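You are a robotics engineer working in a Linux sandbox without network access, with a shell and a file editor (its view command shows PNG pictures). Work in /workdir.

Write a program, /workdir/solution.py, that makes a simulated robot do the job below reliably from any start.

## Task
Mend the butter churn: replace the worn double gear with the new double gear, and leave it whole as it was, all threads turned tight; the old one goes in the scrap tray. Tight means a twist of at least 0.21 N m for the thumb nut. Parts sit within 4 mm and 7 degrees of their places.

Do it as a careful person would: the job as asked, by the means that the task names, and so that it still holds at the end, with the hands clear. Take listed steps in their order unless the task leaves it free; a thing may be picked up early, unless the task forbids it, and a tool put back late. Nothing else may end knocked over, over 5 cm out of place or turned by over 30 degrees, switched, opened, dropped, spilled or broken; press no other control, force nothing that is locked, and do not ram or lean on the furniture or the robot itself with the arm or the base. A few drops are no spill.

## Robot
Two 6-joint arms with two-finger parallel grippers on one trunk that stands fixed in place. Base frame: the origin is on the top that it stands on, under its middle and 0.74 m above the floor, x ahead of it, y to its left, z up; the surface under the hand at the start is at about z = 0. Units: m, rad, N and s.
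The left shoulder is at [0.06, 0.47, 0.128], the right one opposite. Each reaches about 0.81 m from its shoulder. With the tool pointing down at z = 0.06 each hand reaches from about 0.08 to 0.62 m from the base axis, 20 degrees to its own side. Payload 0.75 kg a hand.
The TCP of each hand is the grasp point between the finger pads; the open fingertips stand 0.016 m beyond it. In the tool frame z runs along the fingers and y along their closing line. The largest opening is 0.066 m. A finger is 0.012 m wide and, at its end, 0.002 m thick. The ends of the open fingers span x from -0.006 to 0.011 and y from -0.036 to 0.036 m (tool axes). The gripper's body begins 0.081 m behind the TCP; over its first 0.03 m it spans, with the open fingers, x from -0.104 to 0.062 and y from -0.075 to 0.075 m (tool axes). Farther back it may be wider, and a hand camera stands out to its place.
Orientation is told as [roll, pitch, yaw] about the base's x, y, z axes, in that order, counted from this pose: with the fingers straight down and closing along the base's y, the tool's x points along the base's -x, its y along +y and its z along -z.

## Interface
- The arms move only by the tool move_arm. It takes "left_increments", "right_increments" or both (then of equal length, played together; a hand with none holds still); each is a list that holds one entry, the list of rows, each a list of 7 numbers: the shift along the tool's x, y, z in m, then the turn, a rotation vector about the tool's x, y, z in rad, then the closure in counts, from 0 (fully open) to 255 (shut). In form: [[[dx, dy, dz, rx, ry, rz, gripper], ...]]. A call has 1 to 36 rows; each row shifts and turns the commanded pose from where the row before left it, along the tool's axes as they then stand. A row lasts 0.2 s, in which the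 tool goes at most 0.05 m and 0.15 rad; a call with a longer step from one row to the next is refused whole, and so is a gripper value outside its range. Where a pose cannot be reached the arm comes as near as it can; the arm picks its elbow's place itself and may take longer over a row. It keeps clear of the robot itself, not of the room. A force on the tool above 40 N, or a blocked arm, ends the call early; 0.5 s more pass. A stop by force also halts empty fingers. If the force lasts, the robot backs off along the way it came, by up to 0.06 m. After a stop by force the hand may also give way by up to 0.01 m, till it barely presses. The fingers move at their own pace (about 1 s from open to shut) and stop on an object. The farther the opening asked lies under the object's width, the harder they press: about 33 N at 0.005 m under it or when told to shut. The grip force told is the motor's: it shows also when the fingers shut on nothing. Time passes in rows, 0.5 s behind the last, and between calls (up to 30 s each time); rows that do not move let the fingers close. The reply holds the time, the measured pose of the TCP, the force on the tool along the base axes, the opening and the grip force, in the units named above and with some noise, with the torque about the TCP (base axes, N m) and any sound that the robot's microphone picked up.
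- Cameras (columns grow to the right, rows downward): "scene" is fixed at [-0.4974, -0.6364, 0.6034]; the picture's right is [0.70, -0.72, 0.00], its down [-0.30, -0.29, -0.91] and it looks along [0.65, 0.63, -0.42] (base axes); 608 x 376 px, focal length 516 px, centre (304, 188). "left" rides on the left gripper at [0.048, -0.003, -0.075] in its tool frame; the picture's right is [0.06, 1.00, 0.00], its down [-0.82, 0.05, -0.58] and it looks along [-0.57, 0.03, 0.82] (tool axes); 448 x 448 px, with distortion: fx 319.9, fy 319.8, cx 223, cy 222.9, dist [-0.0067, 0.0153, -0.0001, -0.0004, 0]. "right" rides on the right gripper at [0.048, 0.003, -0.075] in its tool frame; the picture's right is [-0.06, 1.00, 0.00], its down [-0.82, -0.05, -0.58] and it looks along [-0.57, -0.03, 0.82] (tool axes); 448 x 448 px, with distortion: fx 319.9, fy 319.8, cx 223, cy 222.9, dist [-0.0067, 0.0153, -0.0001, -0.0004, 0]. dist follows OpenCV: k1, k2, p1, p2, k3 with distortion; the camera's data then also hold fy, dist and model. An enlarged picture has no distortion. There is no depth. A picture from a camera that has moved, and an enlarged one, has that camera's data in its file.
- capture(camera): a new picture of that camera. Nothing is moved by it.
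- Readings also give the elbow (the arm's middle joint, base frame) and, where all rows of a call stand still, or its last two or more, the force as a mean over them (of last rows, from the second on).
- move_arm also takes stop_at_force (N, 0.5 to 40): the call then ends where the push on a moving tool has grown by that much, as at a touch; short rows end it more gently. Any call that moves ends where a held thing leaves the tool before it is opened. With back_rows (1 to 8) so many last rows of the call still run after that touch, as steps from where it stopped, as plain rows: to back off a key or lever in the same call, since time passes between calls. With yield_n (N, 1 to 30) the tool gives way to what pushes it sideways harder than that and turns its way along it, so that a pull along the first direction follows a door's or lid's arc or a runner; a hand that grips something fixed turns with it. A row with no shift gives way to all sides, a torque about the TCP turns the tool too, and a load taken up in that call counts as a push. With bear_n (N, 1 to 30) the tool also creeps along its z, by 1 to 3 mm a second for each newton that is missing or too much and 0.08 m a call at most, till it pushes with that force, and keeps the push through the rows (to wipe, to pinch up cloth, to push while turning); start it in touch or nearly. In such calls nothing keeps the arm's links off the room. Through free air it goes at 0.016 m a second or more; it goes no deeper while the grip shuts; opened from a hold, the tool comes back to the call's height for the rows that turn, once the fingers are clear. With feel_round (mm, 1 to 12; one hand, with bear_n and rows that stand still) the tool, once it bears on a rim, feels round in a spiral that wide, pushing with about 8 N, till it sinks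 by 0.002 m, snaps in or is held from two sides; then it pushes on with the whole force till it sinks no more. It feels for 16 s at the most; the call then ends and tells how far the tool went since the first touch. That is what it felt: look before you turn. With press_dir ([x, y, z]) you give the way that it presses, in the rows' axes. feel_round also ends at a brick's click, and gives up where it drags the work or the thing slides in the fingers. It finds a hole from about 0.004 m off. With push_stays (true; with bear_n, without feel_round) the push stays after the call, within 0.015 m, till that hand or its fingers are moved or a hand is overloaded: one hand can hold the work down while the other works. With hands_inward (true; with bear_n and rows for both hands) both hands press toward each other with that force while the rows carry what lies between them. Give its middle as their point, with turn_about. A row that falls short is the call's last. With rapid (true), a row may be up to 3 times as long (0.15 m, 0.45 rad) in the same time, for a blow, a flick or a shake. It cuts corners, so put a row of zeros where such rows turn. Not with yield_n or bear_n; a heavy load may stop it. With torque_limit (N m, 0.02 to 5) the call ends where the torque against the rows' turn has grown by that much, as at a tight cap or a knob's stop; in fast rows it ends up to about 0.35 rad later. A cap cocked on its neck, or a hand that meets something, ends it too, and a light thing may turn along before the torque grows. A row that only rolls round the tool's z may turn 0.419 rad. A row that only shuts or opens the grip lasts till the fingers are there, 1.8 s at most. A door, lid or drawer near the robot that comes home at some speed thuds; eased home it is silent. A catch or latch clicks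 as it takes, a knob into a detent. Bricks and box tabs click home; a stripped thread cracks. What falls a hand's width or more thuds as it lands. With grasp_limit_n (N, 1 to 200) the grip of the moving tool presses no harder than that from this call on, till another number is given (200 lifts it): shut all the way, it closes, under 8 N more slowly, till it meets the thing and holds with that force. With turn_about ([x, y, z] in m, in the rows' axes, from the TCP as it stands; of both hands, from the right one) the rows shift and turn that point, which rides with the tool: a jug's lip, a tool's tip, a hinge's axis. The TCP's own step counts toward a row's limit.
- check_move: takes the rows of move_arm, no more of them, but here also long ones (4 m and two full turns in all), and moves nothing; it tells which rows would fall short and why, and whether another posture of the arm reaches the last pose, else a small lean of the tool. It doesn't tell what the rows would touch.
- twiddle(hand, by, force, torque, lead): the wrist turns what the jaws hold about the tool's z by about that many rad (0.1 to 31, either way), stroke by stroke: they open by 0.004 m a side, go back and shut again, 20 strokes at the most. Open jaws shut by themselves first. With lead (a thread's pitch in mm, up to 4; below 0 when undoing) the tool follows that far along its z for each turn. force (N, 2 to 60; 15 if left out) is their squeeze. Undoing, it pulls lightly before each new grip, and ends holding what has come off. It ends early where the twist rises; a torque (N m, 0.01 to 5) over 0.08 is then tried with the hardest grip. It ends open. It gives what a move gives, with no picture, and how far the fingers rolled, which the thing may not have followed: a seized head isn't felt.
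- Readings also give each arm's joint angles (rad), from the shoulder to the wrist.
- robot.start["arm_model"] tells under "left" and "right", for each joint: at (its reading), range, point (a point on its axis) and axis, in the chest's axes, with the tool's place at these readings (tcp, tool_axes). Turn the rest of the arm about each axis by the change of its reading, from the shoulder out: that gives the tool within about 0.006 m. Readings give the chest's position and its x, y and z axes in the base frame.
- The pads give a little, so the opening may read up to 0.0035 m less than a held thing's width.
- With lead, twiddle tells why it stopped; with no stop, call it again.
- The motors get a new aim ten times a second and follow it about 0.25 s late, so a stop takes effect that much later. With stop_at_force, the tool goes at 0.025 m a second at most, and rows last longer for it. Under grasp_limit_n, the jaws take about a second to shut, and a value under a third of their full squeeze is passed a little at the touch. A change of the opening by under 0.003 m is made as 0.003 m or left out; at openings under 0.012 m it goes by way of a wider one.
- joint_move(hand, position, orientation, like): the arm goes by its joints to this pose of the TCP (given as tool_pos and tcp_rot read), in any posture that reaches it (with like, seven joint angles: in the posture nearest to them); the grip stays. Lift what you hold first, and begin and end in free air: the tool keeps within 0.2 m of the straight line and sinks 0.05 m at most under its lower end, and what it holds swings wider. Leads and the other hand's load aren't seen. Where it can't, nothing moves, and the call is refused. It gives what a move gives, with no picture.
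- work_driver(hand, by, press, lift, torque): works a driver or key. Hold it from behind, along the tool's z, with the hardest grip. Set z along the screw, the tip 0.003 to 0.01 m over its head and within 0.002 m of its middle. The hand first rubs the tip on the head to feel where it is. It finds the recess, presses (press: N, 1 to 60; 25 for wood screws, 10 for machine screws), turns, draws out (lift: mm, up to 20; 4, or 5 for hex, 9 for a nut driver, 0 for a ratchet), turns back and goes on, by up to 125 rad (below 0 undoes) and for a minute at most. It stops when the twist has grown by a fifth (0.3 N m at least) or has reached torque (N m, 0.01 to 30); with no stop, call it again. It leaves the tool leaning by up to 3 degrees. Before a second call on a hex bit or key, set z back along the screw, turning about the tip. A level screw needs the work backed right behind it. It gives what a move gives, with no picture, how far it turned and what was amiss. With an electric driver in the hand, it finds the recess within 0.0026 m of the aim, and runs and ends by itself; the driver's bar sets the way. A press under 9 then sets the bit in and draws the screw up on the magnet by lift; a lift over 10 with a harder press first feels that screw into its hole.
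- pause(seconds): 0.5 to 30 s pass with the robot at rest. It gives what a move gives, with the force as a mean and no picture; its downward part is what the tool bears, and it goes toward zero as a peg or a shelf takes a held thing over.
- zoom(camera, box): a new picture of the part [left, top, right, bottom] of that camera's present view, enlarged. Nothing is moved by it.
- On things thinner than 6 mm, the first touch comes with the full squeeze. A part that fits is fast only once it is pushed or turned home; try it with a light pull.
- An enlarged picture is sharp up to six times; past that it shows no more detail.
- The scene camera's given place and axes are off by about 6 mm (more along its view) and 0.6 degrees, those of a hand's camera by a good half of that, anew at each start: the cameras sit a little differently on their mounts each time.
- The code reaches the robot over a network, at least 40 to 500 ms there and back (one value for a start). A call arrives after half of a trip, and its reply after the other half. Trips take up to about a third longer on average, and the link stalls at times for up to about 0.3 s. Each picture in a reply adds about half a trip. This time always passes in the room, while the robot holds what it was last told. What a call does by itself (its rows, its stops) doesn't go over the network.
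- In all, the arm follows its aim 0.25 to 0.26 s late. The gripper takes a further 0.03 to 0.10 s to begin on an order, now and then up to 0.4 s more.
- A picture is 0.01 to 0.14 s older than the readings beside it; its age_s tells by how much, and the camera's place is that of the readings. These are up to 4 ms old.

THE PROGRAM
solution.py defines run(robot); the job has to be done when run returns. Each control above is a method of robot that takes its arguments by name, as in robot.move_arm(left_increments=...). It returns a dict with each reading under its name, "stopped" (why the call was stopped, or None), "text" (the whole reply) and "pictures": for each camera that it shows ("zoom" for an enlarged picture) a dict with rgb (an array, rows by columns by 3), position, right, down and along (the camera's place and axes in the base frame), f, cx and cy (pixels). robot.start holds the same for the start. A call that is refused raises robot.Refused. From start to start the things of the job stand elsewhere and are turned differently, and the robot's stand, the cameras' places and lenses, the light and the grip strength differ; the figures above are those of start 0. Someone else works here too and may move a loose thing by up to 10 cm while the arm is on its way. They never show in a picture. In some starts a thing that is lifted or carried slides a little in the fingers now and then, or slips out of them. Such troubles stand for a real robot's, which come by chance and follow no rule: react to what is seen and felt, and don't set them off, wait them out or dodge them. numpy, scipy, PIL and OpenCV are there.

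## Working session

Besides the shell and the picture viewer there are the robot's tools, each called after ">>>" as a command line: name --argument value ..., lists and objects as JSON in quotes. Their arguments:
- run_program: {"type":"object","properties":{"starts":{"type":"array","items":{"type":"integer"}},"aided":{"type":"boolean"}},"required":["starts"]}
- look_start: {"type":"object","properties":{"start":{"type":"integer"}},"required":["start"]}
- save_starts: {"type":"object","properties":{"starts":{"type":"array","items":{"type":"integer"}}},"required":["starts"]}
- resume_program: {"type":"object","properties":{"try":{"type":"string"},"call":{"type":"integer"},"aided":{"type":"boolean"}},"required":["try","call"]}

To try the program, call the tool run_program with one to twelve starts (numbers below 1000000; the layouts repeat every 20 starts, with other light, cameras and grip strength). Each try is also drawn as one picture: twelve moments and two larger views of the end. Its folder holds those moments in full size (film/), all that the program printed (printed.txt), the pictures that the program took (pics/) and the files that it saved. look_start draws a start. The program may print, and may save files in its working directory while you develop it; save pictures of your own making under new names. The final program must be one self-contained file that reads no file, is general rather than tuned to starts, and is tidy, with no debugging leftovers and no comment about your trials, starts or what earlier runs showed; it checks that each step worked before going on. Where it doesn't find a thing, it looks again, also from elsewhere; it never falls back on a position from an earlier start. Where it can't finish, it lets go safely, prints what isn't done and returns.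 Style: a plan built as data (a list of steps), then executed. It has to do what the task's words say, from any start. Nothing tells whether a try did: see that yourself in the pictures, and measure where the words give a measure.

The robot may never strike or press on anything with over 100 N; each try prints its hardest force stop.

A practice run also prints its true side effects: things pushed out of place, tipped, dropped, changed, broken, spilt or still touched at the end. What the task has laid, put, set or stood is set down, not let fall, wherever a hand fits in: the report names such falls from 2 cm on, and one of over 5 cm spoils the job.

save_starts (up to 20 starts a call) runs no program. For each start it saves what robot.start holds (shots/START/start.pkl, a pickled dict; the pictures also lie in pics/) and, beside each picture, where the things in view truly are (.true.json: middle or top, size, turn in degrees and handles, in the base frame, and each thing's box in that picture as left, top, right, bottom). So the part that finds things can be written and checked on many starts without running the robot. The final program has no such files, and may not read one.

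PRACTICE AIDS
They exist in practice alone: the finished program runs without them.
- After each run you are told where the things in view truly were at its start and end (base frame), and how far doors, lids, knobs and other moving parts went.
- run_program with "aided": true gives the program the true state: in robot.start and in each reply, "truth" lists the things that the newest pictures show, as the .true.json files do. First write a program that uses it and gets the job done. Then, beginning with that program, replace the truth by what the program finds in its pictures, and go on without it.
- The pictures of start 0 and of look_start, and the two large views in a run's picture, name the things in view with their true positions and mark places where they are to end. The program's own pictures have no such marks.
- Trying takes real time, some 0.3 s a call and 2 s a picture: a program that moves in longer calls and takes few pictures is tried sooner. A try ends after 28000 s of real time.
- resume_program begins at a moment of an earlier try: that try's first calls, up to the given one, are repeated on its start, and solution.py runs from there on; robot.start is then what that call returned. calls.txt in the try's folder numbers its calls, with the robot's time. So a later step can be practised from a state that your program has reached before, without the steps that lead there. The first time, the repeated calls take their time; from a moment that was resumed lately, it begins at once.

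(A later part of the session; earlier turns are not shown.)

>>> run_program --starts '[97,98,99,102,103,106]' --aided true

```text
start 97: the program ran to its end; ended at 676 s after 207 calls; force stops 0; side effects: none; picture: runs/033_start97/film.png
truly, at the start (base frame, m): churn frame middle [0.112, -0.23, 0.096], turned -71.0 degrees; churn jar middle [0.112, -0.23, 0.078], turned -71.0 degrees; churn paddle middle [0.112, -0.23, 0.094], turned -71.0 degrees; gear plate middle [0.112, -0.23, 0.148], turned -71.0 degrees; crank gear middle [0.112, -0.23, 0.183], turned -71.0 degrees; gear bridge middle [0.112, -0.23, 0.16], turned -71.0 degrees; crank collar middle [0.112, -0.23, 0.183], turned -71.0 degrees; churn crank middle [0.116, -0.229, 0.208], turned -71.0 degrees; crank cap middle [0.112, -0.23, 0.211], turned -71.0 degrees; thumb nut middle [0.088, -0.162, 0.186], turned -71.0 degrees; thumb nut middle [0.136, -0.298, 0.186], turned -71.0 degrees; worn double gear middle [0.081, -0.241, 0.153], turned -71.0 degrees; churn scrap top [0.194, -0.016, 0.004], turned 149.0 degrees; window gable middle [0.32, 0.575, 0.073], turned 90.0 degrees; door gable middle [0.38, 0.575, 0.073], turned 90.0 degrees; leaflet middle [0.436, -0.205, 0.133], turned -99.0 degrees
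truly, at the end (base frame, m): churn frame middle [0.112, -0.23, 0.096], turned -71.0 degrees; churn jar middle [0.112, -0.23, 0.078], turned -71.0 degrees; churn paddle middle [0.112, -0.23, 0.094], turned -71.0 degrees; gear plate middle [0.112, -0.23, 0.148], turned -71.0 degrees; new double gear middle [0.142, 0.153, 0.011], turned -140.0 degrees; crank gear middle [0.112, -0.23, 0.183], turned -71.0 degrees; gear bridge middle [0.112, -0.23, 0.16], turned -71.0 degrees; crank collar middle [0.112, -0.23, 0.183], turned -71.0 degrees; churn crank middle [0.117, -0.229, 0.208], turned -71.0 degrees; thumb nut middle [0.088, -0.162, 0.186], turned -71.0 degrees; thumb nut middle [0.136, -0.298, 0.186], turned -71.0 degrees; worn double gear middle [0.081, -0.241, 0.153], turned -71.0 degrees; churn scrap top [0.194, -0.016, 0.004], turned 149.0 degrees; scrap tray middle [0.194, -0.016, 0.011], turned 149.0 degrees; window gable middle [0.32, 0.575, 0.073], turned 90.0 degrees; leaflet middle [0.436, -0.205, 0.133], turned -99.0 degrees
DROP cap at [ -6.   5. 279.] lies [ -7. 137.  11.] world [ 0.24 -0.18  0.01] tilt 86 views 23:30 state 60
DROP crank at [ -1.   3. 261.] lies [ -5.   1. 208.] world [ 0.12 -0.23  0.21] tilt 0 views 31:38 state 88
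FAILED collar the collar is not to be found

start 98: the program ran to its end; ended at 1028 s after 501 calls; force stops 0; side effects: none; picture: runs/033_start98/film.png
truly, at the start (base frame, m): churn frame middle [0.081, -0.226, 0.096], turned -71.0 degrees; churn jar middle [0.081, -0.226, 0.078], turned -71.0 degrees; churn paddle middle [0.081, -0.226, 0.094], turned -71.0 degrees; gear plate middle [0.081, -0.226, 0.148], turned -71.0 degrees; new double gear middle [0.041, 0.159, 0.011], turned 152.0 degrees; crank gear middle [0.081, -0.226, 0.183], turned -71.0 degrees; gear bridge middle [0.081, -0.226, 0.16], turned -71.0 degrees; crank collar middle [0.081, -0.226, 0.183], turned -71.0 degrees; churn crank middle [0.085, -0.225, 0.208], turned -71.0 degrees; crank cap middle [0.081, -0.226, 0.211], turned -71.0 degrees; thumb nut middle [0.057, -0.158, 0.186], turned -71.0 degrees; thumb nut middle [0.105, -0.294, 0.186], turned -71.0 degrees; worn double gear middle [0.05, -0.237, 0.153], turned -71.0 degrees; window gable middle [0.32, 0.575, 0.073], turned 90.0 degrees; door gable middle [0.38, 0.575, 0.073], turned 90.0 degrees; gingerbread wall middle [0.44, 0.575, 0.045], turned 90.0 degrees
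truly, at the end (base frame, m): churn frame middle [0.081, -0.226, 0.096], turned -71.0 degrees; churn jar middle [0.081, -0.226, 0.078], turned -71.0 degrees; churn paddle middle [0.081, -0.226, 0.094], turned -72.0 degrees; gear plate middle [0.081, -0.227, 0.148], turned -71.0 degrees; small gear middle [0.08, -0.227, 0.148], turned -73.0 degrees; new double gear middle [0.041, 0.159, 0.011], turned 152.0 degrees; crank gear middle [0.168, -0.184, 0.014], turned -88.0 degrees; gear bridge middle [0.219, -0.342, 0.018], turned 99.0 degrees; churn crank middle [0.237, -0.109, 0.012], turned 28.0 degrees; thumb nut middle [0.037, -0.05, 0.008], turned 3.0 degrees; thumb nut middle [0.173, -0.228, 0.008], turned -24.0 degrees; worn double gear middle [0.142, 0.011, 0.015], turned -64.0 degrees; churn scrap top [0.142, 0.011, 0.004], turned -64.0 degrees; scrap tray middle [0.142, 0.011, 0.011], turned -64.0 degrees; window gable middle [0.32, 0.575, 0.073], turned 90.0 degrees; leaflet middle [0.398, -0.214, 0.133], turned -92.0 degrees
DROP cap at [ -9.   7. 277.] lies [-247.   61.    8.] world [0.06 0.03 0.01] tilt 0 views 23:30 state 63
DROP crank at [ -3.   3. 248.] lies [ -3.  16. 219.] world [ 0.1  -0.22  0.22] tilt 28 views 31:38 state 93
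DROP collar at [  0.  -3. 252.] lies [  0.   0. 183.] world [ 0.08 -0.23  0.18] tilt 0 views 39:43 state 120
DROP first nut at [-98.  50. 238.] lies [-180.   18.    7.] world [ 0.04 -0.05  0.01] tilt 180 views 67:74 state 296
DROP second nut at [ 39.  26. 277.] lies [33. 86.  8.] world [ 0.17 -0.23  0.01] tilt 180 views 83:90 state 381
DROP bridge at [ -1.  -0. 221.] lies [  1.  -0. 160.] world [ 0.08 -0.23  0.16] tilt 0 views 91:95 state 411
DROP crank gear at [  1.   4. 263.] lies [-12.  95.  14.] world [ 0.17 -0.18  0.01] tilt 114 views 99:106 state 448
DROP worn gear at [ -0. -33. 194.] lies [  0. -33. 153.] world [ 0.05 -0.24  0.15] tilt 0 views 107:111 state 477

start 99: the program ran to its end; ended at 1128 s after 631 calls; force stops 0; side effects: churn worn was dropped, not set down; picture: runs/033_start99/film.png
truly, at the start (base frame, m): churn frame middle [0.092, -0.194, 0.096], turned -115.0 degrees; churn jar middle [0.092, -0.194, 0.078], turned -115.0 degrees; churn paddle middle [0.092, -0.194, 0.094], turned -115.0 degrees; gear plate middle [0.092, -0.194, 0.148], turned -115.0 degrees; new double gear middle [0.224, 0.085, 0.011], turned 153.0 degrees; crank gear middle [0.092, -0.194, 0.183], turned -115.0 degrees; gear bridge middle [0.092, -0.194, 0.16], turned -115.0 degrees; crank collar middle [0.092, -0.194, 0.183], turned -115.0 degrees; churn crank middle [0.097, -0.196, 0.208], turned -115.0 degrees; crank cap middle [0.092, -0.194, 0.211], turned -115.0 degrees; thumb nut middle [0.122, -0.128, 0.186], turned -115.0 degrees; thumb nut middle [0.062, -0.259, 0.186], turned -115.0 degrees; worn double gear middle [0.063, -0.18, 0.153], turned -115.0 degrees; door gable middle [0.33, 0.525, 0.073], turned 90.0 degrees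; window gable middle [0.27, 0.525, 0.073], turned 90.0 degrees; leaflet middle [0.424, -0.347, 0.133], turned -83.0 degrees
truly, at the end (base frame, m): churn frame middle [0.092, -0.194, 0.096], turned -115.0 degrees; churn jar middle [0.092, -0.194, 0.078], turned -115.0 degrees; churn paddle middle [0.092, -0.194, 0.094], turned -115.0 degrees; gear plate middle [0.092, -0.194, 0.148], turned -114.0 degrees; small gear middle [0.092, -0.194, 0.148], turned -115.0 degrees; new double gear middle [0.224, 0.085, 0.011], turned 153.0 degrees; crank gear middle [0.194, -0.316, 0.029], turned 79.0 degrees; gear bridge middle [0.183, 0.012, 0.018], turned -14.0 degrees; churn crank middle [-0.011, -0.117, 0.012], turned 36.0 degrees; crank cap middle [0.266, -0.43, 0.011], turned -123.0 degrees; thumb nut middle [0.129, -0.089, 0.015], turned 170.0 degrees; thumb nut middle [0.216, 0.012, 0.044], turned 40.0 degrees; worn double gear middle [0.012, -0.167, 0.016], turned -44.0 degrees; window gable middle [0.27, 0.525, 0.073], turned 90.0 degrees; door gable middle [0.33, 0.525, 0.073], turned 90.0 degrees; scrap tray middle [0.088, 0.128, 0.011], turned -89.0 degrees
OP cap at [-58.  23. 260.] lies [138. 256.  11.] world [ 0.27 -0.43  0.01] tilt 86 views 23:30 state 59
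DROP crank at [ 35. -29. 266.] lies [ -31. -126.   12.] world [-0.01 -0.12  0.01] tilt 90 views 31:38 state 87
DROP collar at [-31.  -0. 254.] lies [-35.  -0. 183.] world [ 0.1  -0.17  0.18] tilt 0 views 39:46 state 116
DROP first nut at [-128.  -21.  235.] lies [-115.  -11.   14.] world [ 0.13 -0.09  0.01] tilt 90 views 88:95 state 427
DROP second nut at [ 29.  -2. 244.] lies [ 27.   8. 186.] world [ 0.09 -0.23  0.19] tilt 0 views 104:111 state 506
DROP bridge at [ -2.  -1. 217.] lies [ -5.  -1. 160.] world [ 0.09 -0.19  0.16] tilt 0 views 112:116 state 535
DROP crank gear at [  1.  -0. 251.] lies [ -5.   1. 183.] world [ 0.09 -0.19  0.18] tilt 0 views 120:127 state 572
DROP worn gear at [ -0. -36. 206.] lies [  4. -84.  16.] world [ 0.01 -0.17  0.02] tilt 130 views 131:138 state 614

start 102: the program ran to its end; ended at 516 s after 216 calls; force stops 0; side effects: none; picture: runs/033_start102/film.png
truly, at the start (base frame, m): churn frame middle [0.204, -0.103, 0.096], turned -101.0 degrees; churn jar middle [0.204, -0.103, 0.078], turned -101.0 degrees; churn paddle middle [0.204, -0.103, 0.094], turned -101.0 degrees; gear plate middle [0.204, -0.103, 0.148], turned -101.0 degrees; new double gear middle [0.271, 0.092, 0.011], turned -134.0 degrees; crank gear middle [0.204, -0.103, 0.183], turned -101.0 degrees; gear bridge middle [0.204, -0.103, 0.16], turned -101.0 degrees; crank collar middle [0.204, -0.103, 0.183], turned -101.0 degrees; churn crank middle [0.209, -0.104, 0.208], turned -101.0 degrees; crank cap middle [0.204, -0.103, 0.211], turned -101.0 degrees; thumb nut middle [0.217, -0.032, 0.186], turned -101.0 degrees; thumb nut middle [0.191, -0.174, 0.186], turned -101.0 degrees; worn double gear middle [0.172, -0.097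, 0.153], turned -101.0 degrees; window gable middle [0.32, 0.575, 0.073], turned 90.0 degrees; door gable middle [0.38, 0.575, 0.073], turned 90.0 degrees; leaflet middle [0.428, -0.292, 0.133], turned -89.0 degrees
truly, at the end (base frame, m): churn frame middle [0.204, -0.103, 0.096], turned -101.0 degrees; churn jar middle [0.204, -0.103, 0.078], turned -101.0 degrees; churn paddle middle [0.204, -0.103, 0.094], turned -101.0 degrees; gear plate middle [0.204, -0.103, 0.148], turned -101.0 degrees; small gear middle [0.204, -0.103, 0.148], turned -101.0 degrees; new double gear middle [0.271, 0.092, 0.011], turned -134.0 degrees; crank gear middle [0.204, -0.103, 0.183], turned -101.0 degrees; gear bridge middle [0.204, -0.103, 0.16], turned -101.0 degrees; crank collar middle [0.204, -0.103, 0.183], turned -99.0 degrees; churn crank middle [0.011, -0.264, 0.012], turned 87.0 degrees; crank cap middle [0.141, -0.372, 0.008], turned 64.0 degrees; thumb nut middle [0.259, -0.052, 0.03], turned -91.0 degrees; thumb nut middle [0.191, -0.174, 0.186], turned -101.0 degrees; worn double gear middle [0.172, -0.097, 0.153], turned -101.0 degrees; leaflet middle [0.428, -0.292, 0.133], turned -89.0 degrees; window gable middle [0.32, 0.575, 0.073], turned 90.0 degrees
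DROP cap at [ 60.  28. 260.] lies [281. -11.   8.] world [ 0.14 -0.37  0.01] tilt 180 views 23:30 state 58
DROP crank at [ 24. -29. 268.] lies [ 198. -159.   13.] world [ 0.01 -0.26  0.01] tilt 90 views 31:38 state 88
DROP collar at [  0.  -2. 220.] lies [  5.   2. 183.] world [ 0.2  -0.1   0.18] tilt 0 views 39:43 state 115

start 103: the program ran to its end; ended at 1234 s after 607 calls; force stops 2, the hardest at 46 N; side effects: churn crank was dropped, not set down; churn nut1 was dropped, not set down; churn wheel was dropped, not set down; churn bridge was dropped, not set down; picture: runs/033_start103/film.png
truly, at the start (base frame, m): churn frame middle [0.128, -0.23, 0.096], turned -29.0 degrees; churn jar middle [0.128, -0.23, 0.078], turned -29.0 degrees; churn paddle middle [0.128, -0.23, 0.094], turned -29.0 degrees; gear plate middle [0.128, -0.23, 0.148], turned -29.0 degrees; crank gear middle [0.128, -0.23, 0.183], turned -29.0 degrees; gear bridge middle [0.128, -0.23, 0.16], turned -29.0 degrees; crank collar middle [0.128, -0.23, 0.183], turned -29.0 degrees; churn crank middle [0.13, -0.226, 0.208], turned -29.0 degrees; crank cap middle [0.128, -0.23, 0.211], turned -29.0 degrees; thumb nut middle [0.065, -0.196, 0.186], turned -29.0 degrees; thumb nut middle [0.191, -0.265, 0.186], turned -29.0 degrees; churn scrap top [0.171, 0.128, 0.004], turned -117.0 degrees; window gable middle [0.32, 0.575, 0.073], turned 90.0 degrees; door gable middle [0.38, 0.575, 0.073], turned 90.0 degrees; gingerbread wall middle [0.44, 0.575, 0.045], turned 90.0 degrees; leaflet middle [0.45, -0.275, 0.133], turned -99.0 degrees
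truly, at the end (base frame, m): churn frame middle [0.084, -0.235, 0.096], turned -56.0 degrees; churn jar middle [0.083, -0.236, 0.078], turned -58.0 degrees; churn paddle middle [0.084, -0.235, 0.094], turned -58.0 degrees; gear plate middle [0.085, -0.235, 0.148], turned -56.0 degrees; small gear middle [0.084, -0.236, 0.148], turned -60.0 degrees; new double gear middle [0.296, 0.005, 0.011], turned -115.0 degrees; crank gear middle [0.1, 0.008, 0.029], turned -36.0 degrees; gear bridge middle [0.285, -0.271, 0.015], turned -113.0 degrees; crank collar middle [0.119, -0.136, 0.005], turned -175.0 degrees; churn crank middle [-0.025, -0.276, 0.012], turned -73.0 degrees; crank cap middle [0.344, -0.147, 0.008], turned -69.0 degrees; thumb nut middle [0.248, -0.256, 0.008], turned 153.0 degrees; thumb nut middle [0.27, -0.17, 0.008], turned -127.0 degrees; worn double gear middle [0.171, 0.127, 0.015], turned -27.0 degrees; churn scrap top [0.171, 0.128, 0.004], turned -117.0 degrees; scrap tray middle [0.171, 0.128, 0.011], turned -117.0 degrees
ld [ 0.13 -0.23  0.21] tilt 0 views 23:30 state 58
DROP crank at [-20.  -9. 262.] lies [-44.  -6. 173.] world [ 0.09 -0.22  0.17] tilt 180 views 34:38 state 100
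DROP collar at [  0.  50. 255.] lies [ -3.  51. 147.] world [ 0.15 -0.19  0.15] tilt 0 views 39:46 state 121
DROP first nut at [-71.   2. 234.] lies [-74.   2. 192.] world [ 0.06 -0.2   0.19] tilt 0 views 76:83 state 346
unscrew first nut: the first nut is not between the fingers
DROP second nut at [ 37.  69. 248.] lies [ 46. 190.   7.] world [ 0.27 -0.17  0.01] tilt 180 views 104:108 state 485
DROP bridge at [ 30.  22. 243.] lies [139. 147.  15.] world [ 0.28 -0.27  0.01] tilt 75 views 109:116 state 507
DROP crank gear at [ -8.   6. 254.] lies [-195.  149.   27.] world [0.1  0.01 0.03] tilt 0 views 117:124 state 536
DROP worn gear at [ -1. -32. 194.] lies [ -3. -32. 153.] world [ 0.06 -0.25  0.15] tilt 0 views 125:129 state 567

start 106: the program ran to its end; ended at 1148 s after 651 calls; force stops 0; side effects: churn wheel on the floor; churn nut0 was dropped, not set down; churn nut1 was dropped, not set down; churn wheel was dropped, not set down; churn bridge was dropped, not set down; picture: runs/033_start106/film.png
truly, at the start (base frame, m): churn frame middle [0.199, -0.152, 0.096], turned -80.0 degrees; churn jar middle [0.199, -0.152, 0.078], turned -80.0 degrees; churn paddle middle [0.199, -0.152, 0.094], turned -80.0 degrees; gear plate middle [0.199, -0.152, 0.148], turned -80.0 degrees; new double gear middle [0.218, 0.282, 0.011], turned 123.0 degrees; crank gear middle [0.199, -0.152, 0.183], turned -80.0 degrees; gear bridge middle [0.199, -0.152, 0.16], turned -80.0 degrees; crank collar middle [0.199, -0.152, 0.183], turned -80.0 degrees; churn crank middle [0.203, -0.151, 0.208], turned -80.0 degrees; crank cap middle [0.199, -0.152, 0.211], turned -80.0 degrees; thumb nut middle [0.187, -0.081, 0.186], turned -80.0 degrees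; thumb nut middle [0.211, -0.223, 0.186], turned -80.0 degrees; worn double gear middle [0.167, -0.157, 0.153], turned -80.0 degrees; churn scrap top [0.144, 0.157, 0.004], turned 41.0 degrees; window gable middle [0.32, 0.575, 0.073], turned 90.0 degrees; door gable middle [0.38, 0.575, 0.073], turned 90.0 degrees
truly, at the end (base frame, m): churn frame middle [0.197, -0.152, 0.096], turned -79.0 degrees; churn jar middle [0.197, -0.152, 0.078], turned -79.0 degrees; churn paddle middle [0.197, -0.152, 0.095], turned -77.0 degrees; gear plate middle [0.198, -0.152, 0.148], turned -79.0 degrees; small gear middle [0.198, -0.152, 0.148], turned -73.0 degrees; new double gear middle [0.218, 0.282, 0.011], turned 123.0 degrees; gear bridge middle [0.087, -0.292, 0.026], turned 0.0 degrees; crank collar middle [0.044, -0.179, 0.005], turned -89.0 degrees; churn crank middle [0.001, -0.279, 0.021], turned 3.0 degrees; crank cap middle [0.215, -0.388, 0.008], turned -176.0 degrees; thumb nut middle [0.289, -0.105, 0.008], turned -132.0 degrees; thumb nut middle [0.049, -0.087, 0.008], turned -34.0 degrees; worn double gear middle [0.166, -0.158, 0.153], turned -86.0 degrees; leaflet middle [0.437, -0.266, 0.133], turned -102.0 degrees; window gable middle [0.32, 0.575, 0.073], turned 90.0 degrees; door gable middle [0.38, 0.575, 0.073], turned 90.0 degrees
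44.  11. 255.] lies [ 44.   6. 186.] world [ 0.22 -0.19  0.19] tilt 0 views 23:30 state 62
DROP crank at [  0.   5. 257.] lies [  0.   0. 208.] world [ 0.2  -0.15  0.21] tilt 0 views 31:35 state 90
DROP collar at [ -1.  -1. 223.] lies [  1.  -4. 183.] world [ 0.2  -0.15  0.18] tilt 0 views 39:43 state 127
DROP first nut at [ -8.  26. 242.] lies [-26.  96.   8.] world [ 0.29 -0.1   0.01] tilt 180 views 55:62 state 225
DROP second nut at [ -3. -56. 232.] lies [ -94. -135.    7.] world [ 0.05 -0.09  0.01] tilt 0 views 110:117 state 555
DROP bridge at [ 19. -25. 249.] lies [ 115. -142.   26.] world [ 0.09 -0.29  0.03] tilt 174 views 118:125 state 582
DROP crank gear at [-18. -54. 247.] GONE {'name': 'crank gear', 'centre': [0.046, -0.095, -0.711], 'size': [0.047, 0.047, 0.057], 'yaw': 35.0, 'tilt': 0, 'foot_top_z': [-0.74, -0.683]}
FAILED worn gear the fingers do not get round the worn gear
```

```bash
cd /workdir; ls; wc -l src/*.py; ls runs | tail -20
```

```text
dev
pics
runs
shots
solution.py
src
src_024
src_025
src_026
start0
  236 src/a_geometry.py
  218 src/b_things.py
  252 src/c_vision.py
  339 src/d_arms.py
  100 src/e_room.py
  297 src/f_senses.py
  101 src/g_choices.py
  336 src/h_job.py
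   50 src/i_plan.py
 1929 total
025_start71
025_start72
025_start73
025_start85
026_start88
026_start94
027_start88
028_start88
029_start90
029_start92
030_start90
031_start90
032_start93
032_start96
033_start102
033_start103
033_start106
033_start97
033_start98
033_start99
```

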